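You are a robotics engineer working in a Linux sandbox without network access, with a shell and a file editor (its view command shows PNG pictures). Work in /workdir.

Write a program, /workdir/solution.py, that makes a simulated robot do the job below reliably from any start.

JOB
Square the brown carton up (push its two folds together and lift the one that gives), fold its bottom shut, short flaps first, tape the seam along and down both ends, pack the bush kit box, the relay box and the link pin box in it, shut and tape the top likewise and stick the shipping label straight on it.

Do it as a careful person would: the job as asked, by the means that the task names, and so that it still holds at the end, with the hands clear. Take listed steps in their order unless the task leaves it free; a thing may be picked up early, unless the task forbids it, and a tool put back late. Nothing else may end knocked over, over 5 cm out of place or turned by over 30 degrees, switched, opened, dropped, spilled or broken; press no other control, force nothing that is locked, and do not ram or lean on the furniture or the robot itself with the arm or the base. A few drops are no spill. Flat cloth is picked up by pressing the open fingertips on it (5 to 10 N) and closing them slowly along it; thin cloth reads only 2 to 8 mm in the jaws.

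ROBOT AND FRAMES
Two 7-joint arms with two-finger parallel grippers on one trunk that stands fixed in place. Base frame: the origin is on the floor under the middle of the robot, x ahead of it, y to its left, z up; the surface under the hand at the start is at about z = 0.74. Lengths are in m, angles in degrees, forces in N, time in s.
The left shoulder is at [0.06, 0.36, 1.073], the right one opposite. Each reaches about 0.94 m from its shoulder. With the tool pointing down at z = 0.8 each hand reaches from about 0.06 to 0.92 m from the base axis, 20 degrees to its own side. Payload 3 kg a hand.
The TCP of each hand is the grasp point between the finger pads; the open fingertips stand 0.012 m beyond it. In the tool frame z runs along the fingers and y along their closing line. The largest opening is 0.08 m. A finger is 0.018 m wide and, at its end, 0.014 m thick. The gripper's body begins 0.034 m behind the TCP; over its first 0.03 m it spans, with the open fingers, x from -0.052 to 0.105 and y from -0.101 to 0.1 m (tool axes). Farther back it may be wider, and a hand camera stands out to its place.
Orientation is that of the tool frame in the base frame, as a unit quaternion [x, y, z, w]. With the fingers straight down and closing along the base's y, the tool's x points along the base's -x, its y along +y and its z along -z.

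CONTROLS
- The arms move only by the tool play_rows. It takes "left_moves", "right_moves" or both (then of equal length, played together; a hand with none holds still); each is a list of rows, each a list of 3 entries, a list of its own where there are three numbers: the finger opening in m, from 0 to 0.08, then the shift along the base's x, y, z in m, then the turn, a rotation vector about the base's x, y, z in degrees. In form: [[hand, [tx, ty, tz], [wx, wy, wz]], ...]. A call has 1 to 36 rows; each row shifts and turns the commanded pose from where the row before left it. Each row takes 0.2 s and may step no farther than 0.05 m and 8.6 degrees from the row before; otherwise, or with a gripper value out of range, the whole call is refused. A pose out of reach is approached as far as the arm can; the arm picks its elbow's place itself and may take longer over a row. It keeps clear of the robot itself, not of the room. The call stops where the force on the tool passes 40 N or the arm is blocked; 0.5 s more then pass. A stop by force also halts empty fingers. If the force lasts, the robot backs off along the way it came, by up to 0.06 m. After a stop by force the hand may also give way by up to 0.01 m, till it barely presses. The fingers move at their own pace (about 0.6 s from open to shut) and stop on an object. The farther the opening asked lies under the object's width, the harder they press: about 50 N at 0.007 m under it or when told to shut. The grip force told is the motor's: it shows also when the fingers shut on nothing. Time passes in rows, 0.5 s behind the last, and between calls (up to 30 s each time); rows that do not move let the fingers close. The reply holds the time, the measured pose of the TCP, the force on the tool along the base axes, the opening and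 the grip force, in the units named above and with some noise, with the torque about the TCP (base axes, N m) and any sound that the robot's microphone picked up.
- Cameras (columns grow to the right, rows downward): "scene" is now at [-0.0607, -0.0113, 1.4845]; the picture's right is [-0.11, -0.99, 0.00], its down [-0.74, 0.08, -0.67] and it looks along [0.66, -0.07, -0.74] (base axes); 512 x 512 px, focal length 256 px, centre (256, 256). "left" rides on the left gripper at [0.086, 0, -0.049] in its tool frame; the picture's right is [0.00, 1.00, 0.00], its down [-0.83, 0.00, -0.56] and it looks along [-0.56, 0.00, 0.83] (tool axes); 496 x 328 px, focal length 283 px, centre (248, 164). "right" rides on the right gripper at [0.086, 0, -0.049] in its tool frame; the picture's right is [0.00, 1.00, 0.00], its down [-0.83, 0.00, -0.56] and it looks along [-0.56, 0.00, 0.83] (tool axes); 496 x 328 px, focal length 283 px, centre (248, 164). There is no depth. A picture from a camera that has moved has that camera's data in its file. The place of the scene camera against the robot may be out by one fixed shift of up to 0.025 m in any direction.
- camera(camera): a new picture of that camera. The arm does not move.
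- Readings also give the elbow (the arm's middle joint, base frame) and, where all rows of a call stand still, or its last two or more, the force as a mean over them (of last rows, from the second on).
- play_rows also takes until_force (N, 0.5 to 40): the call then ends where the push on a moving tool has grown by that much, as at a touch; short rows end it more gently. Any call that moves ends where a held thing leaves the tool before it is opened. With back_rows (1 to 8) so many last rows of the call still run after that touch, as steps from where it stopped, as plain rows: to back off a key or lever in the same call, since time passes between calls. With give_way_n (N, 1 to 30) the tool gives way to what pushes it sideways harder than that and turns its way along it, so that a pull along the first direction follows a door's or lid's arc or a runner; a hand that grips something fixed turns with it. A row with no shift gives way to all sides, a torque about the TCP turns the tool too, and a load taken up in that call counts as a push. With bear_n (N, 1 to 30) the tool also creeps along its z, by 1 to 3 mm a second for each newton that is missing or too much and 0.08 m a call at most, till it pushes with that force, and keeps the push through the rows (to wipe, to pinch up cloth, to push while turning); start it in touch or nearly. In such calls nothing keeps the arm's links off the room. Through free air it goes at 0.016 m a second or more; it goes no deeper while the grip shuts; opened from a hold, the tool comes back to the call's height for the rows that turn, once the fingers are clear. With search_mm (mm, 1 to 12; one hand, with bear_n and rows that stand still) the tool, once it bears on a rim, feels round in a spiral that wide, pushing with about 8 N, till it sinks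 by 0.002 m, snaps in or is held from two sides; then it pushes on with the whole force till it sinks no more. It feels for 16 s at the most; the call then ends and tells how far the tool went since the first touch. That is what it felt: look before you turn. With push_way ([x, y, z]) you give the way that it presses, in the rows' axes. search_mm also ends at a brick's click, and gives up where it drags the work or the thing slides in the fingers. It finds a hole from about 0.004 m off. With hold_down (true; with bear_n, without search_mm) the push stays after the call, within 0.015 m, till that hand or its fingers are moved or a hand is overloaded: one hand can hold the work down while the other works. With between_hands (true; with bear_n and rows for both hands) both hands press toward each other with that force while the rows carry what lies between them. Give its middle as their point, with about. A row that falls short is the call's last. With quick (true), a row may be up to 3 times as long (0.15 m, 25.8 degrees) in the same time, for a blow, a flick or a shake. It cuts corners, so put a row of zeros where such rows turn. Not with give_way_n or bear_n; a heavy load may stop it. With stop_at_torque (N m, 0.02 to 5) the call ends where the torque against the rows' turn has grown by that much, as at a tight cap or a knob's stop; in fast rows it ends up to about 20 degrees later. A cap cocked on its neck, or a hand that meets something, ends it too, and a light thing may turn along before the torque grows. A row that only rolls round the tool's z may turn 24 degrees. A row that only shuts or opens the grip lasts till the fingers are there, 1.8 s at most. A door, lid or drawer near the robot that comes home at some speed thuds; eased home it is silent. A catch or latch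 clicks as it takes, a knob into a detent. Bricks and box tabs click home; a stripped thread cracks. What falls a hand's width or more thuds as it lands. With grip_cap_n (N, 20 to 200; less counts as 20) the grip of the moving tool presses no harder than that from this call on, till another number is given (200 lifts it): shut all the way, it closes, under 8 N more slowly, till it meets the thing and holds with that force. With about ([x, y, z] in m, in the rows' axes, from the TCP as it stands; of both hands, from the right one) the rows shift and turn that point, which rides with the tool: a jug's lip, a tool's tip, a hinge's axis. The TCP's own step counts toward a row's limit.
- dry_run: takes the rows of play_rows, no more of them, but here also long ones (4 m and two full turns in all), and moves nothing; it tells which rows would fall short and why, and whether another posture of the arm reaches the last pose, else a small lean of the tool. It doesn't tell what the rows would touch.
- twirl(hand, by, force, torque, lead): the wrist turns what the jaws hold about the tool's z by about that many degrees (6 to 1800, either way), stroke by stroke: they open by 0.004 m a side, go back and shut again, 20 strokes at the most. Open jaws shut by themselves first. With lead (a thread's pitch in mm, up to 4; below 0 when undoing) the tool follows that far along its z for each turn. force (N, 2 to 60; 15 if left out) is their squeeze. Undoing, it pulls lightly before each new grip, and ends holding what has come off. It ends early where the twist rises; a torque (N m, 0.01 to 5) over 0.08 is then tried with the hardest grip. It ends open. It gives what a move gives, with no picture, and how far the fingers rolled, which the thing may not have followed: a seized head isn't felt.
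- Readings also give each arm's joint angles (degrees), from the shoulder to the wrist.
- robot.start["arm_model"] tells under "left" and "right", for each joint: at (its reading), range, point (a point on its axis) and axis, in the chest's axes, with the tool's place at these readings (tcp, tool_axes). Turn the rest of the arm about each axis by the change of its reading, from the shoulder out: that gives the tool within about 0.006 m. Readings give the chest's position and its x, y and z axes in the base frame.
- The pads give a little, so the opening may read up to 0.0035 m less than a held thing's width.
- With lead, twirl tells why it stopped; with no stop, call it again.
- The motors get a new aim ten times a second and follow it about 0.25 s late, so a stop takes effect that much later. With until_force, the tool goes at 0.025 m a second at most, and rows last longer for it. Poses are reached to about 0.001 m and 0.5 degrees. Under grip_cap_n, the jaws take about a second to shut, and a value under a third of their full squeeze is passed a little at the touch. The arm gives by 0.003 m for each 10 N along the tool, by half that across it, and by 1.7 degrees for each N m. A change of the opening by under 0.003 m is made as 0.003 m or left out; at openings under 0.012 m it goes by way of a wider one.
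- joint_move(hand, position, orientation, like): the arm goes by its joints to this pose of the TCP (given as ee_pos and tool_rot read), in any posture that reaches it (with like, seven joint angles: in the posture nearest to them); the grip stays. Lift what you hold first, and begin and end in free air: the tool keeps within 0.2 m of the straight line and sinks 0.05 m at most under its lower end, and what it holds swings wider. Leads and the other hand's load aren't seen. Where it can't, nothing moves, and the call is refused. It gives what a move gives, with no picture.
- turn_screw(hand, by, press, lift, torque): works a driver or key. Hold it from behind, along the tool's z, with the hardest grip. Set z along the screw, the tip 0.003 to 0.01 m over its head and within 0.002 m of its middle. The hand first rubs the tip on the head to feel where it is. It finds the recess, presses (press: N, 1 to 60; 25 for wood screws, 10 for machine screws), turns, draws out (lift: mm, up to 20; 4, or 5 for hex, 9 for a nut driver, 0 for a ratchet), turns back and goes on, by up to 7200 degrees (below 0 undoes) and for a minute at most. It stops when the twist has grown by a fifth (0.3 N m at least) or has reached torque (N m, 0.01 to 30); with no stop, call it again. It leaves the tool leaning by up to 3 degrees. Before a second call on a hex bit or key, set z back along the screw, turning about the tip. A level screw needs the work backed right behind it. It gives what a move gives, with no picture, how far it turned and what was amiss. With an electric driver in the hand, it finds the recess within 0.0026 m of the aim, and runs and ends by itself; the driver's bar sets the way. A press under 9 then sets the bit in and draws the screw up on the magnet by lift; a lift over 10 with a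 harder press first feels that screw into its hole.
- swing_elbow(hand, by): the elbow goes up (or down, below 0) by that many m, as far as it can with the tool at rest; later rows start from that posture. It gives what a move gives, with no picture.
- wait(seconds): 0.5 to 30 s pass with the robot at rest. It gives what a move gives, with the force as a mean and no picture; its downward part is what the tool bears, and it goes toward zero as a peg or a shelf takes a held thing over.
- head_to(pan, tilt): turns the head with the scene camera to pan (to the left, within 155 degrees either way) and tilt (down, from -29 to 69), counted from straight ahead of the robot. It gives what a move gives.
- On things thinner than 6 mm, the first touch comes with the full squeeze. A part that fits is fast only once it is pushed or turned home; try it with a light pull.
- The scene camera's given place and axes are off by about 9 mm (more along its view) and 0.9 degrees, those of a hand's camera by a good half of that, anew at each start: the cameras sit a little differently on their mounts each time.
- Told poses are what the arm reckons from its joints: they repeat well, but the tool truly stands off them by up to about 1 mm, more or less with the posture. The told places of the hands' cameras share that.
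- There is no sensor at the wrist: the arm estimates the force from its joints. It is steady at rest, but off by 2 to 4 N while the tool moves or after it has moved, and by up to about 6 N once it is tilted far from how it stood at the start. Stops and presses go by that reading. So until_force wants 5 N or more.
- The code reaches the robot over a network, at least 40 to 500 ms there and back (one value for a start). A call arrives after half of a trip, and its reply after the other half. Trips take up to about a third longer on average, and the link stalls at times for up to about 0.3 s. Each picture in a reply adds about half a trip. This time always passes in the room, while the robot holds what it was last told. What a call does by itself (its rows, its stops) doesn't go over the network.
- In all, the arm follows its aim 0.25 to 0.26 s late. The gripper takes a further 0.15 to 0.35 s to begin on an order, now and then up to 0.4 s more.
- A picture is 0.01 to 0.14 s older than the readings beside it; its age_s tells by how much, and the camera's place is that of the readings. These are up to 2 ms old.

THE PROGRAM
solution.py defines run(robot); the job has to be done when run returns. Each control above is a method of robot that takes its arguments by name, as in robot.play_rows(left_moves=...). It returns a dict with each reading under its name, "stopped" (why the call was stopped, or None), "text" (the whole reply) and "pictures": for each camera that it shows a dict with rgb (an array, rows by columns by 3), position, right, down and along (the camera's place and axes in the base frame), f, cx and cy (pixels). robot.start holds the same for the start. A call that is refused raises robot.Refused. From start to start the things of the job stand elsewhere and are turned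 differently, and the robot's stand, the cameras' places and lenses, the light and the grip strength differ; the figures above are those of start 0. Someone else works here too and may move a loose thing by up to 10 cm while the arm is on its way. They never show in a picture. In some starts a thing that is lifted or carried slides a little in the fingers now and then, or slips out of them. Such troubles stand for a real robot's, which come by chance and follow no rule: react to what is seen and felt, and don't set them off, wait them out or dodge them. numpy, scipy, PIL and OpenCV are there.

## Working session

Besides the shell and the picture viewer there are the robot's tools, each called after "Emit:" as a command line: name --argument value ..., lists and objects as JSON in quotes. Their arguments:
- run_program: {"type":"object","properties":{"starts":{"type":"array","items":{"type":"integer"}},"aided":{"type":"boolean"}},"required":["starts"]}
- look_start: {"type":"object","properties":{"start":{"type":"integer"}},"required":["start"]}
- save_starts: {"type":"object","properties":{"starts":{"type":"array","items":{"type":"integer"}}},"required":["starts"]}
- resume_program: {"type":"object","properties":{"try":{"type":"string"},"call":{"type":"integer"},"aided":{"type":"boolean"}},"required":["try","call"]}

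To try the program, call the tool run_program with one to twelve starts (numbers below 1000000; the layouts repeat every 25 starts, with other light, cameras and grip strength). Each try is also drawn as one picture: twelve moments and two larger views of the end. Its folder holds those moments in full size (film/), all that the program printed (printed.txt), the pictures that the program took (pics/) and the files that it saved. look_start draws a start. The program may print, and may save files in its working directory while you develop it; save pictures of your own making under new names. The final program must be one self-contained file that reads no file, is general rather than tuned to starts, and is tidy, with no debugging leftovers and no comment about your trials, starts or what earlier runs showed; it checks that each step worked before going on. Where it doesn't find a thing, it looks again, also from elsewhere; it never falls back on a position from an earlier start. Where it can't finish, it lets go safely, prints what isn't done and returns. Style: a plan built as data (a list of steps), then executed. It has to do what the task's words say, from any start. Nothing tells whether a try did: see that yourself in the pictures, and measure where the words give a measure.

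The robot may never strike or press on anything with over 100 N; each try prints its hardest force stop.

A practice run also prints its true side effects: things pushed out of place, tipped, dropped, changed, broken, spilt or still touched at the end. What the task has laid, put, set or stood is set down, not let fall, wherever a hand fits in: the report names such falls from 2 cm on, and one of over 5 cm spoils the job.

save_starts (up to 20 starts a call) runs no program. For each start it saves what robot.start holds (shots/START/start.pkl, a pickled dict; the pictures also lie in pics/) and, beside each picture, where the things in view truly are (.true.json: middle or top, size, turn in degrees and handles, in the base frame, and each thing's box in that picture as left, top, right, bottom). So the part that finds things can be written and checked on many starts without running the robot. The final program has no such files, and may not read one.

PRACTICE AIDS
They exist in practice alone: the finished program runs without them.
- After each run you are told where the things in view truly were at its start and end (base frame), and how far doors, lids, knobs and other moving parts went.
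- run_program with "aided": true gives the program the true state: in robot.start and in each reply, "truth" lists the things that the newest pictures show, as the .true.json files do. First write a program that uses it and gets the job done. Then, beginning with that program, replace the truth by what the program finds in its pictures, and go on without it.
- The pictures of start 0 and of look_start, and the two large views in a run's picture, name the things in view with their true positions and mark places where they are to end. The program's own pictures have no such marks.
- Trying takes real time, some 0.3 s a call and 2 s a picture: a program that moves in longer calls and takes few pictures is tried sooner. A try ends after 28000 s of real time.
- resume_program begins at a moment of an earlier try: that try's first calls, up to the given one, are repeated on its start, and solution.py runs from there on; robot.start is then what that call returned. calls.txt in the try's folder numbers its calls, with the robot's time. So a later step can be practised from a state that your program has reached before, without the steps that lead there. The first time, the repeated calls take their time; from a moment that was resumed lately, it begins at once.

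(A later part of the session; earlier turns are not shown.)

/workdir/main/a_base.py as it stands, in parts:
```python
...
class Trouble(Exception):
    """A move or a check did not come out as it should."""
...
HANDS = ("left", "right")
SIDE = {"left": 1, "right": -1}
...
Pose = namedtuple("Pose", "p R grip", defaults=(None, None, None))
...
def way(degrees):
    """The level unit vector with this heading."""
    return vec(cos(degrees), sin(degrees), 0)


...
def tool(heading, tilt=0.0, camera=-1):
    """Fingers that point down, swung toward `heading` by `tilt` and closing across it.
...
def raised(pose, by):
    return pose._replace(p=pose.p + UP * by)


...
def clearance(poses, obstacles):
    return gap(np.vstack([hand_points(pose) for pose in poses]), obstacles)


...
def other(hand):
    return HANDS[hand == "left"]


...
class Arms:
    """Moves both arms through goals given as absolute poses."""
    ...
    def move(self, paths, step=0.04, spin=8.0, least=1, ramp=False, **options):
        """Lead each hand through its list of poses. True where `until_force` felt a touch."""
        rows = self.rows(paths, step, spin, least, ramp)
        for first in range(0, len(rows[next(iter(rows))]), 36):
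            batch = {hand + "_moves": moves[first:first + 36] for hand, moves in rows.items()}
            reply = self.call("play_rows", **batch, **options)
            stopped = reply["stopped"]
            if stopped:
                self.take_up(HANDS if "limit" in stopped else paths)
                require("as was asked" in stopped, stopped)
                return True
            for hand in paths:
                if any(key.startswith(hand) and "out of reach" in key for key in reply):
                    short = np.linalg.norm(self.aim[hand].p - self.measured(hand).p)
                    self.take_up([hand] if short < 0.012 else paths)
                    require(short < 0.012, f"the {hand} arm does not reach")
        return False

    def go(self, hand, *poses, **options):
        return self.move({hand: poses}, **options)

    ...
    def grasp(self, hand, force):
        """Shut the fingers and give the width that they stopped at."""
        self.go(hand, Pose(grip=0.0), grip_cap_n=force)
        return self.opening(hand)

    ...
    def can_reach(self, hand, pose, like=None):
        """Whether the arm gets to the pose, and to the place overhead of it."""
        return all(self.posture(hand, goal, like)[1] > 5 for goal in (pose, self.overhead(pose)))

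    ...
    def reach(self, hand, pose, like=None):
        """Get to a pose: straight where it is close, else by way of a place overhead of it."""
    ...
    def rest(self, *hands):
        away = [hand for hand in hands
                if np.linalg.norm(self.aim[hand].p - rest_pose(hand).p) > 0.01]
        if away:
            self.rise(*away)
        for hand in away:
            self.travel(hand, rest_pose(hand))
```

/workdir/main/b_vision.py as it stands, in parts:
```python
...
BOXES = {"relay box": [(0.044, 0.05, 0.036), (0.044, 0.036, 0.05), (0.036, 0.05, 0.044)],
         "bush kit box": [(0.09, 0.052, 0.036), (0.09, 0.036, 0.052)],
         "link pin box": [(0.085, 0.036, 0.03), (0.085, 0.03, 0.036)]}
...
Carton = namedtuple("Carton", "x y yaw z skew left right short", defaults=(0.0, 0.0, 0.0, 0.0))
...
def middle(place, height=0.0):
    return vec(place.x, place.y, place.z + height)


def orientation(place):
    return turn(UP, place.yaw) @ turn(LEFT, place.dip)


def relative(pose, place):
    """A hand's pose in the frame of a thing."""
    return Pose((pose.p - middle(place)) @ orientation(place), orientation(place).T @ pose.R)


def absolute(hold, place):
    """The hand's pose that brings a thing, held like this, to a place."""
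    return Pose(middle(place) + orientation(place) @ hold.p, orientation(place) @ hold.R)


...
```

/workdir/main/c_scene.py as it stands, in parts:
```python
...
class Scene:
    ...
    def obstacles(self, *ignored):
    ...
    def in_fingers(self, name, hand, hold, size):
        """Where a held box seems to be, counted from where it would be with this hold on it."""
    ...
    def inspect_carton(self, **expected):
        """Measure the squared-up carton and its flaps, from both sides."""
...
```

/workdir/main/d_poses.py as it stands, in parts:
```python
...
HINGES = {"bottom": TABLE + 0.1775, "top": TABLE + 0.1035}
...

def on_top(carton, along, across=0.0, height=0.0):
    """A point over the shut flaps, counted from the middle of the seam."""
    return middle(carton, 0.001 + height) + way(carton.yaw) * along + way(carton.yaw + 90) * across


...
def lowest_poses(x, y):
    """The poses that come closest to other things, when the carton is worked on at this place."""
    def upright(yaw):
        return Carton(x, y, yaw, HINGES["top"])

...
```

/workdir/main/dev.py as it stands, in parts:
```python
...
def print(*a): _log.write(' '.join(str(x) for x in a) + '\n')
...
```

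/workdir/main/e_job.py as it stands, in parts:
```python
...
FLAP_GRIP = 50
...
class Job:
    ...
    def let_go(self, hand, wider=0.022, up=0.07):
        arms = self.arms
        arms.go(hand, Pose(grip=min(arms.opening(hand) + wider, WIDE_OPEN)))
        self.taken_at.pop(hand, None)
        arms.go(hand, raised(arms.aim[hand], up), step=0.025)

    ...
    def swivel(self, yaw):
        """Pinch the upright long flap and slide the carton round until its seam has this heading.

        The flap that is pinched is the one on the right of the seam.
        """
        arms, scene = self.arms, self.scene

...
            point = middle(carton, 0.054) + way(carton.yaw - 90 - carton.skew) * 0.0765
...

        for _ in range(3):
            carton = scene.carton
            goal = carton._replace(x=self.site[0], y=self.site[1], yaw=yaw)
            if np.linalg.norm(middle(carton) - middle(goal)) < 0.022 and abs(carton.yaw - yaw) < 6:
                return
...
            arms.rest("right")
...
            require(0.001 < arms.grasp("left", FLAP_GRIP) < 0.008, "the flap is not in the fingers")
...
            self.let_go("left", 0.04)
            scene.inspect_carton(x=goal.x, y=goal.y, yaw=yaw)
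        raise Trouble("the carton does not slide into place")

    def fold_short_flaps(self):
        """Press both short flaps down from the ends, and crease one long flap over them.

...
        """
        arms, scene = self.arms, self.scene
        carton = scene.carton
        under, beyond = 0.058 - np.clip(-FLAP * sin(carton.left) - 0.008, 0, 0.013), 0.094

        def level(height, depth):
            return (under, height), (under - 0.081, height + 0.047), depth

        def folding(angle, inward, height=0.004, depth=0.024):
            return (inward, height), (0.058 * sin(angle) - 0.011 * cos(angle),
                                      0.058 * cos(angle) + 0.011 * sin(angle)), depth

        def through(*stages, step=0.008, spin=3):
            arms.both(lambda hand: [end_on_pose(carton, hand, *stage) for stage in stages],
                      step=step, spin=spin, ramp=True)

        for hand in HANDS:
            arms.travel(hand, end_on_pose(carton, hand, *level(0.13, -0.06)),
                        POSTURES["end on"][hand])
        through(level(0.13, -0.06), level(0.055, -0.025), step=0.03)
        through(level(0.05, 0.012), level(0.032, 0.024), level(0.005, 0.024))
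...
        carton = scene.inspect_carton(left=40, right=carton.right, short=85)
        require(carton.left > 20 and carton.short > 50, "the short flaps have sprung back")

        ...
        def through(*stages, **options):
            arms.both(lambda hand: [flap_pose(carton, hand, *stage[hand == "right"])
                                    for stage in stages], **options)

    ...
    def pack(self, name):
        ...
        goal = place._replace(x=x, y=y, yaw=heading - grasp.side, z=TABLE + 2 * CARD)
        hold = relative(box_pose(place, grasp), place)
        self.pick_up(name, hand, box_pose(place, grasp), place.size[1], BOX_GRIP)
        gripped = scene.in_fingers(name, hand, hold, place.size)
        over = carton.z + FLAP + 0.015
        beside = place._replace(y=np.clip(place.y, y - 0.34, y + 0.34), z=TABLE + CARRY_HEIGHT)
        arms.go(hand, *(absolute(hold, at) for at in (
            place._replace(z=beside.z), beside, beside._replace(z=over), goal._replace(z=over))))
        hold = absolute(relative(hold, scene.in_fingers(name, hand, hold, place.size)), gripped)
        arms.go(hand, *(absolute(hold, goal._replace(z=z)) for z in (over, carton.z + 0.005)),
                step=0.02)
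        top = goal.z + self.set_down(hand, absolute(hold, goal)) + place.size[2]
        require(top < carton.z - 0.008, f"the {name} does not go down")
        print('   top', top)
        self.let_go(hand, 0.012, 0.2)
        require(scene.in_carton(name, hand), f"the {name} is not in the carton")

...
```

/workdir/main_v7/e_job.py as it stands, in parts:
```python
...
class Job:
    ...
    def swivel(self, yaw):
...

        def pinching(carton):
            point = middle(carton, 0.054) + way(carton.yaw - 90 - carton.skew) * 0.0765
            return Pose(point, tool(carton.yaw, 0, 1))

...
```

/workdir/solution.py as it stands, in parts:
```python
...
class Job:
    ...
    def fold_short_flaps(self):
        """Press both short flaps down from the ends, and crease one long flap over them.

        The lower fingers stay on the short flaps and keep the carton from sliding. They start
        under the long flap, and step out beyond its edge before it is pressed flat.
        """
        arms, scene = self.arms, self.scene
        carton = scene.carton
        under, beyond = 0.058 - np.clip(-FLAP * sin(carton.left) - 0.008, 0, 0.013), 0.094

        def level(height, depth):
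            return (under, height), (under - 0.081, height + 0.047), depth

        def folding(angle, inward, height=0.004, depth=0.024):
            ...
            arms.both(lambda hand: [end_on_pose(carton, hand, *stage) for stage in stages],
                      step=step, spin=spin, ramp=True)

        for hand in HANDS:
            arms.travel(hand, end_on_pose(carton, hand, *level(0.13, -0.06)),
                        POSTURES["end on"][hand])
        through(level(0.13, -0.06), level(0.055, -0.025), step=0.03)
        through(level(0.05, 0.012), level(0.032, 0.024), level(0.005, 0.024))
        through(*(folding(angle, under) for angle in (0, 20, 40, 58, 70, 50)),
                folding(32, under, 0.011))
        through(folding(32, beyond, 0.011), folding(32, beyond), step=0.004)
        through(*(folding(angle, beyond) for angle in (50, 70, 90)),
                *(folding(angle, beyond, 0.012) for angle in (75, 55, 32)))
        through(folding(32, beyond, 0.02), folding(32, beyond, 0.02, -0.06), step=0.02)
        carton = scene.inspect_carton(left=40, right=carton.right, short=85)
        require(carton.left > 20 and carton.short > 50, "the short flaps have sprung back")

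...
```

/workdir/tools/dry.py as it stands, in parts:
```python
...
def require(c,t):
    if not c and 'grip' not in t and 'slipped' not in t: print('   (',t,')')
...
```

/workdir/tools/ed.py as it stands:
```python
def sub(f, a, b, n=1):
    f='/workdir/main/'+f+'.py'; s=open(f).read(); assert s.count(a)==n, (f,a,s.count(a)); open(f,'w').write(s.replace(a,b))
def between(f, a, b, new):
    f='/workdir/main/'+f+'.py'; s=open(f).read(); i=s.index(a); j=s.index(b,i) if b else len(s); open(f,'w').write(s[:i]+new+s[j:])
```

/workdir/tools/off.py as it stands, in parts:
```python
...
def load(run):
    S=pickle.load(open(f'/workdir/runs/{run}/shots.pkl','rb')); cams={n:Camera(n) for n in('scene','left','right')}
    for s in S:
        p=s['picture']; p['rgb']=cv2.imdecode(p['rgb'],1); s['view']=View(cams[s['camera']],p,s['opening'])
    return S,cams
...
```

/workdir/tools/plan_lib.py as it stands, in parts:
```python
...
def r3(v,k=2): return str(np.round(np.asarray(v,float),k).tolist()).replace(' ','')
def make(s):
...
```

```bash
cd /workdir && W=190 tools/L 120 | tail -n +18
```

```text
   top 0.809424877969559
   inside 1407
[15] raise the top flaps #356 t724 real 121
   fit carton [0.6609,0.0405] 181.5 z0.844 [1,-9,-7,2] q0.83 | true [0.661,0.04,0.748] 1 b:90,90,89,89 t:-11,-11,0,0 w90
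[16] turn the carton's ends to the hands #368 t750 real 141
   fit carton [0.6605,0.039] 90.4 z0.844 [0,9,-7,3] q0.76 | true [0.659,0.038,0.748] -90 b:90,90,89,89 t:-11,-11,0,0 w90
[17] fold the short top flaps #383 t778 real 173
   #389 l[0,8,0] r[-2,-6,0] [0.66,0.038,0.748] -90 b:90,90,89,89 t:-11,-11,19,19 w90
   #391 l[1,2,8] r[0,1,10] [0.66,0.038,0.748] -90 b:90,90,89,89 t:-11,-11,47,46 w90
   #393 l[2,-2,6] r[1,5,7] [0.66,0.038,0.748] -90 b:90,90,89,89 t:-11,-7,90,89 w90
   #395 l[-1,-1,7] r[0,4,6] [0.66,0.038,0.748] -90 b:90,90,89,89 t:-11,3,92,91 w90
   #397 l[-4,0,9] r[-3,3,9] [0.658,0.037,0.748] -90 b:90,90,89,89 t:-11,22,91,90 w90
   #399 l[-2,-1,8] r[-5,2,11] [0.658,0.037,0.748] -90 b:90,90,89,89 t:-11,40,90,89 w90
   #401 l[-3,-2,9] r[-4,0,9] [0.658,0.037,0.748] -90 b:90,90,89,89 t:-11,56,89,88 w90
   #403 l[-3,-1,8] r[-4,2,8] [0.658,0.037,0.748] -90 b:90,90,89,89 t:-11,67,89,88 w90
   #405 l[1,0,7] r[-2,2,9] [0.66,0.037,0.748] -90 b:90,90,89,89 t:-11,49,90,89 w90
   #407 l[1,0,1] r[-3,-1,5] [0.662,0.037,0.748] -90 b:90,90,89,89 t:-11,32,85,83 w90
   #409 l[-1,1,1] r[-2,-1,6] [0.702,0.039,0.748] -91 b:90,90,89,89 t:-11,23,84,82 w90
   #411 l[1,1,5] r[3,2,6] [0.703,0.038,0.748] -90 b:90,90,89,89 t:-11,23,93,92 w90
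   #413 l[-4,1,6] r[0,2,6] [0.702,0.038,0.748] -90 b:90,90,89,89 t:-11,23,93,93 w90
   #415 l[-2,0,5] r[-1,2,8] [0.705,0.038,0.748] -90 b:90,90,89,89 t:-11,29,94,93 w90
   #417 l[-9,-1,20] r[-7,3,21] [0.71,0.039,0.748] -90 b:90,90,89,89 t:-11,55,87,87 w90
   #419 l[1,0,-2] r[-3,2,4] [0.712,0.039,0.748] -90 b:90,90,89,89 t:-11,29,85,83 w90
   #421 l[3,0,-2] r[1,0,2] [0.713,0.038,0.748] -90 b:90,90,89,89 t:-11,21,83,81 w90
   #423 l[1,2,0] r[2,2,3] [0.713,0.038,0.748] -90 b:90,90,89,89 t:-11,19,83,80 w90
   #425 l[1,0,-3] r[0,1,0] [0.713,0.038,0.748] -91 b:90,90,89,89 t:-11,15,82,77 w90
   #427 l[0,0,-2] r[-1,1,1] [0.713,0.038,0.748] -91 b:90,90,89,89 t:-11,15,82,77 w90
   fit carton [0.7142,0.0394] 89.6 z0.844 [0,13,-5,97] q0.64 | true [0.713,0.038,0.748] -91 b:90,90,89,89 t:-11,15,82,77 w90
   TROUBLE #434 the short flaps have sprung back @ fold_short_flaps:1434,require:19
Could not fold the short top flaps: the short flaps have sprung back
   fit carton [0.7141,0.039] 89.5 z0.844 [0,13,-7,113] q0.69 | true [0.713,0.038,0.748] -91 b:90,90,89,89 t:-11,15,82,77 w90
[16] turn the carton's ends to the hands #442 t857 real 284
   REFUSED joint_move it found no way there; nothing moved
   REFUSED joint_move it found no way there; nothing moved
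   REFUSED joint_move it found no way there; nothing moved
   TROUBLE #448 the left arm finds no way: it found no way there; nothing moved @ swivel:1392,reach:341
end #448 t864 real 289
```

```bash
cd /workdir && python - <<'E'
exec(open('tools/ed.py').read())
between('e_job','        through(*(folding(angle, under) for angle in (0, 20, 40, 58, 70, 50)),','        carton = scene.inspect_carton(left=40, right=carton.right','''        through(*(folding(angle, under) for angle in (0, 20, 40, 62)), folding(62, under, 0.015))
        through(*(folding(angle, beyond, 0.015) for angle in (62, 76, 90, 76, 55, 35)))
        through(folding(35, beyond, 0.02), folding(35, beyond, 0.02, -0.06), step=0.02)
''')
sub('e_job','''        The lower fingers stay on the short flaps and keep the carton from sliding. They start
        under the long flap, and step out beyond its edge before it is pressed flat.
''','''        The lower fingers stay on the short flaps, and keep the carton from sliding, until the
        long flap holds those down. Then they step out from under it, and it is pressed flat.
''')
between('e_job','        def pinching(carton):','            self.let_go("left", 0.04)','''        def pinching(carton, tilt):
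            point = middle(carton, 0.054) + way(carton.yaw - 90 - carton.skew) * 0.0765
            return Pose(point, tool(carton.yaw, tilt, 1))

        for _ in range(3):
            carton = scene.carton
            goal = carton._replace(x=self.site[0], y=self.site[1], yaw=yaw)
            if np.linalg.norm(middle(carton) - middle(goal)) < 0.022 and abs(carton.yaw - yaw) < 6:
                return
            stages = [Carton(*values) for values in np.linspace(carton, goal, 10)]
            tilt = max((0, -12, 12, -25, 25), key=lambda tilt: sum(
                arms.can_reach("left", pinching(stage, tilt)) for stage in stages[::3]))
            arms.rest("right")
            arms.reach("left", raised(pinching(carton, tilt), 0.06)._replace(grip=0.05))
            arms.go("left", pinching(carton, tilt), step=0.02)
            require(0.001 < arms.grasp("left", FLAP_GRIP) < 0.008, "the flap is not in the fingers")
            arms.go("left", *(raised(pinching(stage, tilt), 0.001) for stage in stages[1:]))
''')
E
cat > /tmp/t1.py <<'E'
import sys,pickle
src=''.join(open(f'/workdir/main/{f}.py').read() for f in('a_base','b_vision','c_scene','d_poses','e_job')); exec(src)
class R: start=pickle.load(open('/workdir/shots/4/start.pkl','rb'))
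arms=Arms(R)
for x in (0.63,0.67,0.7,0.72,0.75):
  for y in (-0.04,0.04,0.12):
    o=[]
    for yaw in (0,25,53,90):
        c=Carton(x,y,yaw,HINGES['bottom'])
        p=middle(c,0.054)+way(yaw-90)*0.0765
        o.append(''.join('x' if arms.can_reach('left',Pose(p,tool(yaw,t,1))) else '.' for t in (-25,-12,0,12,25)))
    print(x,y,o)
E
python /tmp/t1.py; grep -h site runs/*/log.txt | tail -3; cat tools/dry.py | head -60
```

```text
0.63 -0.04 ['.xxxx', '..xxx', 'xxxxx', 'xxx..']
0.63 0.04 ['xxxxx', 'xxxxx', 'xxxxx', 'xxxxx']
0.63 0.12 ['xxxxx', 'xxxxx', 'xxxxx', 'xxxxx']
0.67 -0.04 ['..xxx', '...xx', '.....', 'xx...']
0.67 0.04 ['.xxxx', '.xxxx', 'xxxxx', 'xxxx.']
0.67 0.12 ['xxxxx', 'xxxxx', 'xxxxx', 'xxxxx']
0.7 -0.04 ['...xx', '....x', '.....', 'x....']
0.7 0.04 ['..xxx', '..xxx', '....x', 'xx...']
0.7 0.12 ['.xxxx', '.xxxx', 'xxxxx', 'xxxx.']
0.72 -0.04 ['...xx', '.....', '.....', '.....']
0.72 0.04 ['..xxx', '...xx', '.....', 'x....']
0.72 0.12 ['.xxxx', '..xxx', '..xxx', 'xxx..']
0.75 -0.04 ['....x', '.....', '.....', '.....']
0.75 0.04 ['...xx', '....x', '.....', '.....']
0.75 0.12 ['..xxx', '...xx', '....x', 'x....']
   site [0.66,0.04] table [0.53,0.7,-0.605] [0.98,-0.105,0.36]
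   site [0.66,0.04] table [0.525,0.7,-0.6] [0.98,-0.11,0.36]
"""Runs the plan on the kinematic mock with vision stubbed out: catches coding errors and reach problems."""
exec(open('/workdir/tools/plan_lib.py').read())
from mockbot import Mock
s=int(sys.argv[1]); j=make(s); sc=j.scene; m=Mock(s,verbose=False); j.arms=sc.arms=Arms(m)
def require(c,t):
    if not c and 'grip' not in t and 'slipped' not in t: print('   (',t,')')
sc.snap=lambda n:None
def inspect(name,hand,side=180):
    sc.view_of(hand,middle(sc.places[name],THINGS[name].height),side,THINGS[name].distance); return sc.places[name]
sc.inspect=inspect; sc.in_fingers=lambda n,h,p,z:Place(0,0,0,0,0,z); sc.tape_shows=lambda *a:True; sc.in_carton=lambda n,h:sc.view_of(h,middle(sc.carton,-.06),180,.36,22) or True
def fit(v,t,g,d,*a,**k): return g,1.0
for i,st in enumerate(PLAN[1:],1):
    print(i,st.goal,m.n,'t%d'%m.t); st.action(j,*st.arguments)
print(m.n,m.t)
```

```bash
cd /workdir && grep -n "def swivel" -A32 main/e_job.py | head -50; cat > /tmp/t1.py <<'E'
import sys,pickle
src=''.join(open(f'/workdir/main/{f}.py').read() for f in('a_base','b_vision','c_scene','d_poses','e_job')); exec(src)
class R: start=pickle.load(open('/workdir/shots/4/start.pkl','rb'))
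arms=Arms(R)
for x in (0.63,0.67,0.7,0.72,0.75):
  o=[]
  for y in (-0.04,0.0,0.04,0.08,0.12):
    s=[]
    for yaw in (0,25,53,90):
        c=Carton(x,y,yaw,HINGES['bottom'])
        p=middle(c,0.054)+way(yaw-90)*0.0765
        s.append(''.join(h[0] if arms.can_reach(h,Pose(p,tool(yaw,0,SIDE[h]))) else '.' for h in HANDS))
    o.append(' '.join(s))
  print(x,' | '.join(o))
E
python /tmp/t1.py; cat tools/plan_test.py | head -30
```

```text
226:    def swivel(self, yaw):
227-        """Pinch the upright long flap and slide the carton round until its seam has this heading.
228-
229-        The flap that is pinched is the one on the right of the seam.
230-        """
231-        arms, scene = self.arms, self.scene
232-
233-        def pinching(carton, tilt):
234-            point = middle(carton, 0.054) + way(carton.yaw - 90 - carton.skew) * 0.0765
235-            return Pose(point, tool(carton.yaw, tilt, 1))
236-
237-        for _ in range(3):
238-            carton = scene.carton
239-            goal = carton._replace(x=self.site[0], y=self.site[1], yaw=yaw)
240-            if np.linalg.norm(middle(carton) - middle(goal)) < 0.022 and abs(carton.yaw - yaw) < 6:
241-                return
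242-            stages = [Carton(*values) for values in np.linspace(carton, goal, 10)]
243-            tilt = max((0, -12, 12, -25, 25), key=lambda tilt: sum(
244-                arms.can_reach("left", pinching(stage, tilt)) for stage in stages[::3]))
245-            arms.rest("right")
246-            arms.reach("left", raised(pinching(carton, tilt), 0.06)._replace(grip=0.05))
247-            arms.go("left", pinching(carton, tilt), step=0.02)
248-            require(0.001 < arms.grasp("left", FLAP_GRIP) < 0.008, "the flap is not in the fingers")
249-            arms.go("left", *(raised(pinching(stage, tilt), 0.001) for stage in stages[1:]))
250-            self.let_go("left", 0.04)
251-            scene.inspect_carton(x=goal.x, y=goal.y, yaw=yaw)
252-        raise Trouble("the carton does not slide into place")
253-
254-    def fold_short_flaps(self):
255-        """Press both short flaps down from the ends, and crease one long flap over them.
256-
257-        The lower fingers stay on the short flaps, and keep the carton from sliding, until the
258-        long flap holds those down. Then they step out from under it, and it is pressed flat.
0.63 lr lr lr lr | lr lr lr lr | lr lr lr lr | lr lr lr lr | lr lr lr l.
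0.67 lr .r .r .r | lr lr .r lr | lr lr lr l. | lr lr lr l. | lr lr l. l.
0.7 .r .r .r .. | lr .r .r .. | lr lr .. .. | lr lr l. l. | lr l. l. l.
0.72 .r .r .r .. | .r .r .. .. | lr .r .. .. | lr l. .. .. | lr l. l. l.
0.75 .r .r .. .. | .r .r .. .. | .r .. .. .. | lr .. .. .. | l. .. .. ..
"""Checks the layout planning on the 25 layouts, from their true places."""
exec(open('/workdir/tools/plan_lib.py').read())
for s in map(int,sys.argv[1:]) if sys.argv[1:] else range(25):
    t0=time.time(); j=make(s); sc=j.scene; fx=sc.obstacles('flat carton',*BOX_SIZES); o=[r3(j.site[:2]),'%d'%(1e3*clearance(lowest_poses(*j.site[:2]),fx))]
    for n in BOX_SIZES:
        h=j.hand_for(n)
        try: g=j.choose_grasp(n,h); o.append('%s%s'%(h[0],('k%d t%d r%d s%d d%d'%(wrap(g.side,180),g.tilt,g.roll,g.shift*1e3,g.depth*1e3)).replace('k0 ','').replace('t0 ','').replace('r0 ','').replace('s0 ','').replace('d22',''))+'c%d'%(1e3*min(.02,clearance([box_pose(n,sc.places[n],g)],sc.obstacles(n)))))
        except Trouble as e: o.append('NONE')
        p=sc.places[n]=j.free_spot(n,h)
    print(s,*o,'%.1fs'%(time.time()-t0))
```

```bash
cd /workdir && python - <<'E'
exec(open('tools/ed.py').read())
between('e_job','    def swivel(self, yaw):','    def fold_short_flaps','''    def swivel(self, yaw):
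        """Pinch an upright long flap and slide the carton round until its seam has this heading."""
        arms, scene = self.arms, self.scene
        for _ in range(3):
            carton = scene.carton
            goal = carton._replace(x=self.site[0], y=self.site[1], yaw=yaw)
            if np.linalg.norm(middle(carton) - middle(goal)) < 0.022 and abs(carton.yaw - yaw) < 6:
                return
            stages = [Carton(*values) for values in np.linspace(carton, goal, 10)]
            choices = [(hand, flap) for flap in reversed(HANDS) for hand in HANDS
                       if getattr(carton, flap) < 25 and self.pinchable(hand, flap, carton)]
            require(choices, "no upright flap is within reach")
            hand, flap = max(choices, key=lambda choice: sum(self.pinchable(*choice, stage)
                                                             for stage in stages[3::3]))
            poses = [pinching_pose(stage, hand, flap) for stage in stages]
            arms.rest(other(hand))
            arms.reach(hand, raised(poses[0], 0.06)._replace(grip=0.05))
            arms.go(hand, poses[0], step=0.02)
            require(0.001 < arms.grasp(hand, FLAP_GRIP) < 0.008, "the flap is not in the fingers")
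            arms.go(hand, *(raised(pose, 0.001) for pose in poses[1:]))
            self.let_go(hand, 0.04)
            scene.inspect_carton(x=goal.x, y=goal.y, yaw=yaw)
        raise Trouble("the carton does not slide into place")

    def pinchable(self, hand, flap, carton):
        return self.arms.can_reach(hand, pinching_pose(carton, hand, flap))

''')
sub('d_poses','''def on_top(carton''','''def pinching_pose(carton, hand, flap):
    """Fingers astride the middle of the left or the right long flap, which stands upright."""
    outward = way(carton.yaw + 90 * SIDE[flap] - carton.skew)
    return Pose(middle(carton, 0.054) + outward * 0.0765, tool(carton.yaw, 0, SIDE[hand]))


def on_top(carton''')
E
cat tools/plan_lib.py; cat > /tmp/t2.py <<'E'
exec(open('/workdir/tools/plan_lib.py').read())
for s in range(25):
    j=make(s); sc=j.scene; fx=sc.obstacles('flat carton',*BOXES); x,y=j.site[:2]
    r=[''.join(h[0] if j.pinchable(h,'right',Carton(x+d,y,yaw,HINGES['bottom'])) else '.' for h in HANDS) for yaw,d in ((25,0),(53,0),(90,0),(90,0.015))]
    print(s,'near %.3f'%sc.near,r3(j.site[:2]),'%d'%(1e3*clearance(lowest_poses(x,y),fx)),*r)
E
python /tmp/t2.py
```

```text
import sys,pickle,time; sys.path.insert(0,'/workdir/tools'); from lay import layout
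exec(''.join(open(f'/workdir/main/{f}.py').read() for f in('a_base','b_vision','c_scene','d_poses','e_job')))
def r3(v,k=2): return str(np.round(np.asarray(v,float),k).tolist()).replace(' ','')
def make(s):
    T=layout(s); st=pickle.load(open(f'/workdir/shots/{s}/start.pkl','rb')); R=type('R',(),{'start':st}); j=Job(R); sc=j.scene
    v=View(sc.cameras['scene'],st['pictures']['scene']); b=sc.spot('bush kit box',v); d=np.array(b[:2])-T['bush kit box']['centre'][:2]
    e=table_edges(v); sc.near,sc.left,sc.right=e[0]-d[0],e[1]-d[1],e[2]-d[1]; f=board_foot(v); sc.board=(min(f[0],1.08)-d[0],f[1],f[2])
    for n in BOXES: t=T[n]; sc.places[n]=Place(*t['centre'][:2],t['yaw']+90*(n=='relay box'),size=BOXES[n][0])
    t=T.get('red tape gun'); sc.places['tape gun']=Place(*t['centre'][:2],t['yaw']) if t else Place(.78,sc.left-.26,0)
    t=T['shipping label']; sc.places['label']=Place(*t['centre'][:2],wrap(t['yaw']+90,180),.815)
    t=T['brown carton inside']; p=vec(*t['top'])+.075*way(t['yaw'])+.045*way(t['yaw']+90); sc.places['flat carton']=Place(p[0],p[1],t['yaw'])
    sc.survey=lambda:0; j.survey(); return j
0 near 0.576 [0.68,0.04] 17 lr lr l. l.
1 near 0.570 [0.67,0.08] 19 lr lr l. l.
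2 near 0.523 [0.67,0.02] 22 lr lr l. l.
3 near 0.528 [0.63,0.12] 11 lr lr l. l.
4 near 0.521 [0.66,0.04] 20 lr lr l. l.
5 near 0.526 [0.64,-0.01] 22 lr lr lr lr
6 near 0.522 [0.64,0.02] 20 lr lr lr lr
7 near 0.558 [0.67,0.04] 40 lr lr l. l.
8 near 0.514 [0.63,0.0] 1 lr lr lr lr
9 near 0.499 [0.67,-0.03] 26 .r .r .r .r
10 near 0.525 [0.65,0.04] 26 lr lr lr l.
11 near 0.519 [0.66,0.03] 25 lr lr lr l.
12 near 0.518 [0.64,0.05] 12 lr lr lr l.
13 near 0.514 [0.64,0.12] 22 lr lr l. l.
14 near 0.519 [0.63,0.08] 19 lr lr lr l.
15 near 0.532 [0.66,0.05] 20 lr lr l. l.
16 near 0.532 [0.66,0.04] 23 lr lr l. l.
17 near 0.525 [0.63,0.04] 16 lr lr lr lr
18 near 0.522 [0.64,0.12] 12 lr lr l. l.
19 near 0.528 [0.63,0.08] 20 lr lr lr l.
20 near 0.533 [0.63,0.04] 17 lr lr lr lr
21 near 0.527 [0.64,0.02] 1 lr lr lr lr
22 near 0.517 [0.64,0.01] 23 lr lr lr lr
23 near 0.523 [0.63,0.04] -15 lr lr lr lr
24 near 0.513 [0.63,0.04] 23 lr lr lr lr
```

```bash
cd /workdir && tools/B from=064:12 last=21 v=21 t=17 tries=2
```

```text
resume 064_start4 call 302 | calls.txt: 325 663.3 s play_rows
```

Emit:
resume_program --try "064_start4" --call 302 --aided true

```text
start 4: the program ran to its end; ended at 696 s after 43 calls; force stops 0; side effects: none; picture: runs/073_start4/film.png
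truly, at the start (base frame, m): brown carton middle [0.74, 0.127, 0.742], turned -90.0 degrees; bush kit box middle [0.668, -0.238, 0.758], turned -120.0 degrees; brown carton inside top [0.695, 0.127, 0.818], turned -90.0 degrees; relay box middle [0.574, 0.24, 0.758], turned 89.0 degrees; link pin box middle [0.898, 0.127, 0.755], turned 98.0 degrees; shipping label middle [0.8, -0.292, 0.815], turned -70.0 degrees; brown carton right bottom flap middle [0.656, -0.058, 0.744], turned to -0.0 degrees (shut 90.0, open 0.0); label feeder middle [0.824, -0.284, 0.777], turned -70.0 degrees; brown carton back bottom flap middle [0.652, -0.023, 0.751], turned to 0.0 degrees (shut 90.0, open 0.0); brown carton right wall middle [0.741, -0.058, 0.744], turned to 2.0 degrees (shut 90.0, open 0.0); brown carton back wall middle [0.741, -0.022, 0.751], turned to 178.0 degrees (shut 90.0, open 0.0); brown carton left bottom flap middle [0.655, 0.162, 0.748], turned to 0.0 degrees (shut 90.0, open 0.0); brown carton right top flap middle [0.826, -0.057, 0.744], turned to -0.0 degrees (shut 90.0, open 0.0); brown carton front bottom flap middle [0.651, 0.127, 0.742], turned to 0.0 degrees (shut 90.0, open 0.0); brown carton back top flap middle [0.829, -0.022, 0.751], turned to 0.0 degrees (shut 90.0, open 0.0); brown carton left wall middle [0.739, 0.163, 0.748], turned to 2.0 degrees (shut 90.0, open 0.0)
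truly, at the end (base frame, m): brown carton middle [0.659, 0.115, 0.792], turned 1.0 degrees; bush kit box middle [0.66, -0.509, 0.758], turned -90.0 degrees; relay box middle [0.671, 0.206, 0.758], turned -15.0 degrees; link pin box middle [0.761, 0.6, 0.755], turned 90.0 degrees; shipping label middle [0.8, -0.292, 0.815], turned -70.0 degrees; brown carton front top flap middle [0.659, 0.143, 0.87], turned to -46.1 degrees (shut 90.0, open 0.0); brown carton right top flap middle [0.772, 0.04, 0.877], turned to -1.0 degrees (shut 90.0, open 0.0); brown carton left top flap middle [0.548, 0.037, 0.877], turned to 1.2 degrees (shut 90.0, open 0.0); brown carton right wall middle [0.771, 0.04, 0.792], turned to 90.6 degrees (shut 90.0, open 0.0); brown carton left wall middle [0.548, 0.037, 0.792], turned to 90.6 degrees (shut 90.0, open 0.0); brown carton back top flap middle [0.66, -0.066, 0.87], turned to -45.6 degrees (shut 90.0, open 0.0); brown carton right bottom flap middle [0.733, 0.04, 0.746], turned to 89.9 degrees (shut 90.0, open 0.0); brown carton back wall middle [0.659, -0.038, 0.792], turned to 89.4 degrees (shut 90.0, open 0.0); red tape gun middle [0.783, 0.405, 0.769], turned -6.0 degrees; carton leaflet middle [1.079, 0.112, 0.873], turned -89.0 degrees
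truly, parts that move: brown carton right bottom flap turns from 90 (shut) to 0 (open) degrees: -0 at the start, -0 to 89.9 on the way, 89.9 at the end; brown carton back bottom flap turns from 90 (shut) to 0 (open) degrees: 0 at the start, 0 to 90.2 on the way, 90.2 at the end; brown carton right wall turns from 90 (shut) to 0 (open) degrees: 2 at the start, 2 to 90.6 on the way, 90.6 at the end; brown carton back wall turns from 90 (shut) to 0 (open) degrees: 178 at the start, 89.4 to 178 on the way, 89.4 at the end; brown carton left bottom flap turns from 90 (shut) to 0 (open) degrees: 0 at the start, 0 to 89.9 on the way, 89.9 at the end; brown carton right top flap turns from 90 (shut) to 0 (open) degrees: -0 at the start, -1 to -0 on the way, -1 at the end; brown carton front bottom flap turns from 90 (shut) to 0 (open) degrees: 0 at the start, 0 to 90.2 on the way, 90.2 at the end; brown carton back top flap turns from 90 (shut) to 0 (open) degrees: 0 at the start, -45.7 to 0 on the way, -45.6 at the end
```

```bash
cd /workdir && W=170 tools/L 140 | tail -n +18
```

```text
end #345 t696 real 84
```

```bash
cd /workdir && W=170 tools/L 40; ls runs/073_start4/pics | head -30
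```

```text
/workdir/runs/073_start4/
[12] pack the relay box #302 t609 real 0
   fit relay box [0.659,0.586] -90.0 q1.00 err -1.4 0.6 -0.0
   held relay box [-0.1,0.1,-4.4] [0.0,-2.0] q0.99
   held relay box [-1.4,-0.3,-4.2] [0.0,2.6] q0.78
   #314 STOP stopped in row 22 (left hand): the arm was blocked (hand on something outside); the comman [1,1,-3] [0,0,0]
   TROUBLE #314 stopped in row 22 (left hand): the arm was blocked (hand on something outside); the commanded pose is now the measured one @ pack:1623,set_down:1205
Could not pack the relay box: stopped in row 22 (left hand): the arm was blocked (hand on something outside); the commanded pose is now the measured one
   fit carton [0.6606,0.0407] 1.3 z0.844 [2,-45,-47,3] q0.73 | true [0.66,0.039,0.748] 1 b:90,90,89,89 t:-46,-45,1,-1 w90
[12] pack the relay box #328 t663 real 57
   inside 0
   inside 0
   fit relay box [0.658,0.587] -90.0 q1.00 err -1.3 1.3 0.0
   held relay box [-0.3,0.5,-4.0] [0.0,-2.1] q0.96
   #345 heard thud
   #345 STOP stopped in row 19 (left hand): the held thing left the tool; the commanded pose is now the [2,1,0] [0,-1,0]
   TROUBLE #345 stopped in row 19 (left hand): the held thing left the tool; the commanded pose is now the measured one @ pack:1618,go:268
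end #345 t696 real 84
353_right.json
353_right.png
357_left.json
357_left.png
361_left.json
361_left.png
363_left.json
363_left.png
377_left.json
377_left.png
380_right.json
380_right.png
384_left.json
384_left.png
387_left.json
387_left.png
389_scene.json
389_scene.png
392_left.json
392_left.png
396_left.json
396_left.png
```

```bash
cd /workdir && python - <<'E'
exec(open('tools/ed.py').read())
sub('a_base','''                require("as was asked" in stopped, stopped)
''','''                touched = "as was asked" in stopped or "blocked" in stopped
                require(touched and "until_force" in options, stopped)
''')
sub('e_job','''        hold = absolute(relative(hold, scene.in_fingers(name, hand, hold, place.size)), gripped)
''','''        carried = scene.in_fingers(name, hand, hold, place.size)
        require(abs(carried.dip - gripped.dip) < 10, f"the {name} has turned in the fingers")
        hold = hold._replace(p=hold.p + centre_of(gripped) - centre_of(carried))
''')
sub('b_vision','''def relative(pose, place):''','''def centre_of(box):
    return middle(box) + orientation(box)[:, 2] * box.size[2] / 2


def relative(pose, place):''')
E
tools/B v=21 t=17 tries=6
```

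```text
(no output)
```

Emit:
run_program --starts '[4,0]' --aided true

```text
start 4: the program ran to its end; ended at 518 s after 225 calls; force stops 0; side effects: parcel back bottom is still touched; picture: runs/074_start4/film.png
truly, at the start (base frame, m): brown carton middle [0.74, 0.127, 0.742], turned -90.0 degrees; bush kit box middle [0.668, -0.238, 0.758], turned -120.0 degrees; brown carton inside top [0.695, 0.127, 0.818], turned -90.0 degrees; relay box middle [0.574, 0.24, 0.758], turned 89.0 degrees; link pin box middle [0.898, 0.127, 0.755], turned 98.0 degrees; shipping label middle [0.8, -0.292, 0.815], turned -70.0 degrees; brown carton right bottom flap middle [0.656, -0.058, 0.744], turned to -0.0 degrees (shut 90.0, open 0.0); label feeder middle [0.824, -0.284, 0.777], turned -70.0 degrees; brown carton back bottom flap middle [0.652, -0.023, 0.751], turned to 0.0 degrees (shut 90.0, open 0.0); brown carton right wall middle [0.741, -0.058, 0.744], turned to 2.0 degrees (shut 90.0, open 0.0); brown carton back wall middle [0.741, -0.022, 0.751], turned to 178.0 degrees (shut 90.0, open 0.0); brown carton left bottom flap middle [0.655, 0.162, 0.748], turned to 0.0 degrees (shut 90.0, open 0.0); brown carton right top flap middle [0.826, -0.057, 0.744], turned to -0.0 degrees (shut 90.0, open 0.0); brown carton front bottom flap middle [0.651, 0.127, 0.742], turned to 0.0 degrees (shut 90.0, open 0.0); brown carton back top flap middle [0.829, -0.022, 0.751], turned to 0.0 degrees (shut 90.0, open 0.0); brown carton left wall middle [0.739, 0.163, 0.748], turned to 2.0 degrees (shut 90.0, open 0.0)
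truly, at the end (base frame, m): brown carton middle [0.623, 0.122, 0.866], turned -155.0 degrees; bush kit box middle [0.662, -0.509, 0.758], turned -90.0 degrees; brown carton inside top [0.656, 0.052, 0.911], turned -155.0 degrees; relay box middle [0.66, 0.583, 0.758], turned 0.0 degrees; link pin box middle [0.745, 0.629, 0.755], turned 89.0 degrees; shipping label middle [0.8, -0.292, 0.815], turned -70.0 degrees; brown carton back bottom flap middle [0.675, 0.019, 0.917], turned to 90.3 degrees (shut 90.0, open 0.0); brown carton back wall middle [0.692, -0.016, 0.866], turned to 88.7 degrees (shut 90.0, open 0.0); brown carton right bottom flap middle [0.59, 0.022, 0.913], turned to 90.0 degrees (shut 90.0, open 0.0); brown carton front bottom flap middle [0.639, 0.087, 0.917], turned to 90.2 degrees (shut 90.0, open 0.0); red tape gun middle [0.789, 0.396, 0.769], turned -13.0 degrees; brown carton right wall middle [0.556, 0.005, 0.866], turned to 91.3 degrees (shut 90.0, open 0.0); brown carton right top flap middle [0.556, 0.005, 0.782], turned to -0.1 degrees (shut 90.0, open 0.0); brown carton front top flap middle [0.623, 0.121, 0.778], turned to 0.8 degrees (shut 90.0, open 0.0); brown carton left top flap middle [0.759, 0.1, 0.782], turned to 0.0 degrees (shut 90.0, open 0.0); label feeder middle [0.824, -0.284, 0.777], turned -70.0 degrees
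truly, parts that move: brown carton right bottom flap turns from 90 (shut) to 0 (open) degrees: -0 at the start, -0 to 90 on the way, 90 at the end; brown carton back bottom flap turns from 90 (shut) to 0 (open) degrees: 0 at the start, -1.8 to 90.3 on the way, 90.3 at the end; brown carton right wall turns from 90 (shut) to 0 (open) degrees: 2 at the start, 2 to 135 on the way, 91.3 at the end; brown carton back wall turns from 90 (shut) to 0 (open) degrees: 178 at the start, 45 to 178 on the way, 88.7 at the end; brown carton left bottom flap turns from 90 (shut) to 0 (open) degrees: 0 at the start, 0 to 90 on the way, 90 at the end; brown carton right top flap turns from 90 (shut) to 0 (open) degrees: -0 at the start, -0.1 to -0 on the way, -0.1 at the end; brown carton front bottom flap turns from 90 (shut) to 0 (open) degrees: 0 at the start, -1.6 to 90.3 on the way, 90.2 at the end; brown carton back top flap turns from 90 (shut) to 0 (open) degrees: 0 at the start, 0 to 2.3 on the way, 0.8 at the end

start 0: the program ran to its end; ended at 332 s after 180 calls; force stops 2, the hardest at 549 N; side effects: none; picture: runs/074_start0/film.png
truly, at the start (base frame, m): bush kit box middle [0.807, -0.333, 0.758], turned 5.0 degrees; brown carton inside top [0.671, 0.071, 0.818], turned -97.0 degrees; relay box middle [0.65, 0.245, 0.758], turned -128.0 degrees; link pin box middle [0.824, 0.265, 0.755], turned -10.0 degrees; shipping label middle [0.933, -0.275, 0.815], turned -71.0 degrees; brown carton back bottom flap middle [0.609, -0.072, 0.751], turned to 0.0 degrees (shut 90.0, open 0.0); brown carton back wall middle [0.697, -0.083, 0.751], turned to 178.0 degrees (shut 90.0, open 0.0); brown carton left bottom flap middle [0.635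, 0.111, 0.748], turned to 0.0 degrees (shut 90.0, open 0.0); brown carton back top flap middle [0.785, -0.094, 0.751], turned to 0.0 degrees (shut 90.0, open 0.0); brown carton front bottom flap middle [0.627, 0.076, 0.742], turned to 0.0 degrees (shut 90.0, open 0.0); brown carton left wall middle [0.719, 0.101, 0.748], turned to 2.0 degrees (shut 90.0, open 0.0); brown carton left top flap middle [0.804, 0.09, 0.748], turned to 0.0 degrees (shut 90.0, open 0.0); brown carton front top flap middle [0.803, 0.055, 0.742], turned to 0.0 degrees (shut 90.0, open 0.0); label feeder middle [0.958, -0.266, 0.777], turned -71.0 degrees; red tape gun middle [0.818, 0.395, 0.769], turned -4.0 degrees
truly, at the end (base frame, m): brown carton middle [0.667, 0.064, 0.863], turned -90.0 degrees; bush kit box middle [0.661, -0.509, 0.758], turned 90.0 degrees; brown carton inside top [0.743, 0.064, 0.909], turned -90.0 degrees; relay box middle [0.66, 0.585, 0.758], turned -180.0 degrees; link pin box middle [0.759, 0.587, 0.755], turned -65.0 degrees; shipping label middle [0.933, -0.275, 0.815], turned -71.0 degrees; brown carton front bottom flap middle [0.684, 0.064, 0.947], turned to 29.7 degrees (shut 90.0, open 0.0); brown carton right bottom flap middle [0.744, -0.013, 0.918], turned to 80.8 degrees (shut 90.0, open 0.0); brown carton left bottom flap middle [0.741, 0.135, 0.913], turned to 87.9 degrees (shut 90.0, open 0.0); brown carton back bottom flap middle [0.819, 0.059, 0.955], turned to -1.3 degrees (shut 90.0, open 0.0); brown carton left wall middle [0.743, 0.173, 0.865], turned to 87.8 degrees (shut 90.0, open 0.0); brown carton right wall middle [0.744, -0.051, 0.865], turned to 87.8 degrees (shut 90.0, open 0.0); brown carton back wall middle [0.82, 0.059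, 0.866], turned to 92.2 degrees (shut 90.0, open 0.0); brown carton left top flap middle [0.745, 0.173, 0.78], turned to 0.4 degrees (shut 90.0, open 0.0); brown carton right top flap middle [0.746, -0.051, 0.78], turned to -0.1 degrees (shut 90.0, open 0.0)
truly, parts that move: brown carton back bottom flap turns from 90 (shut) to 0 (open) degrees: 0 at the start, -1.5 to 0 on the way, -1.3 at the end; brown carton back wall turns from 90 (shut) to 0 (open) degrees: 178 at the start, 45 to 178 on the way, 92.2 at the end; brown carton left bottom flap turns from 90 (shut) to 0 (open) degrees: 0 at the start, 0 to 89.1 on the way, 87.9 at the end; brown carton back top flap turns from 90 (shut) to 0 (open) degrees: 0 at the start, 0 to 1.4 on the way, 1.4 at the end; brown carton front bottom flap turns from 90 (shut) to 0 (open) degrees: 0 at the start, -1.2 to 58.1 on the way, 29.7 at the end; brown carton left wall turns from 90 (shut) to 0 (open) degrees: 2 at the start, 2 to 135 on the way, 87.8 at the end; brown carton left top flap turns from 90 (shut) to 0 (open) degrees: 0 at the start, 0 to 0.4 on the way, 0.4 at the end; brown carton front top flap turns from 90 (shut) to 0 (open) degrees: 0 at the start, -19.4 to 1.2 on the way, -19.4 at the end
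```

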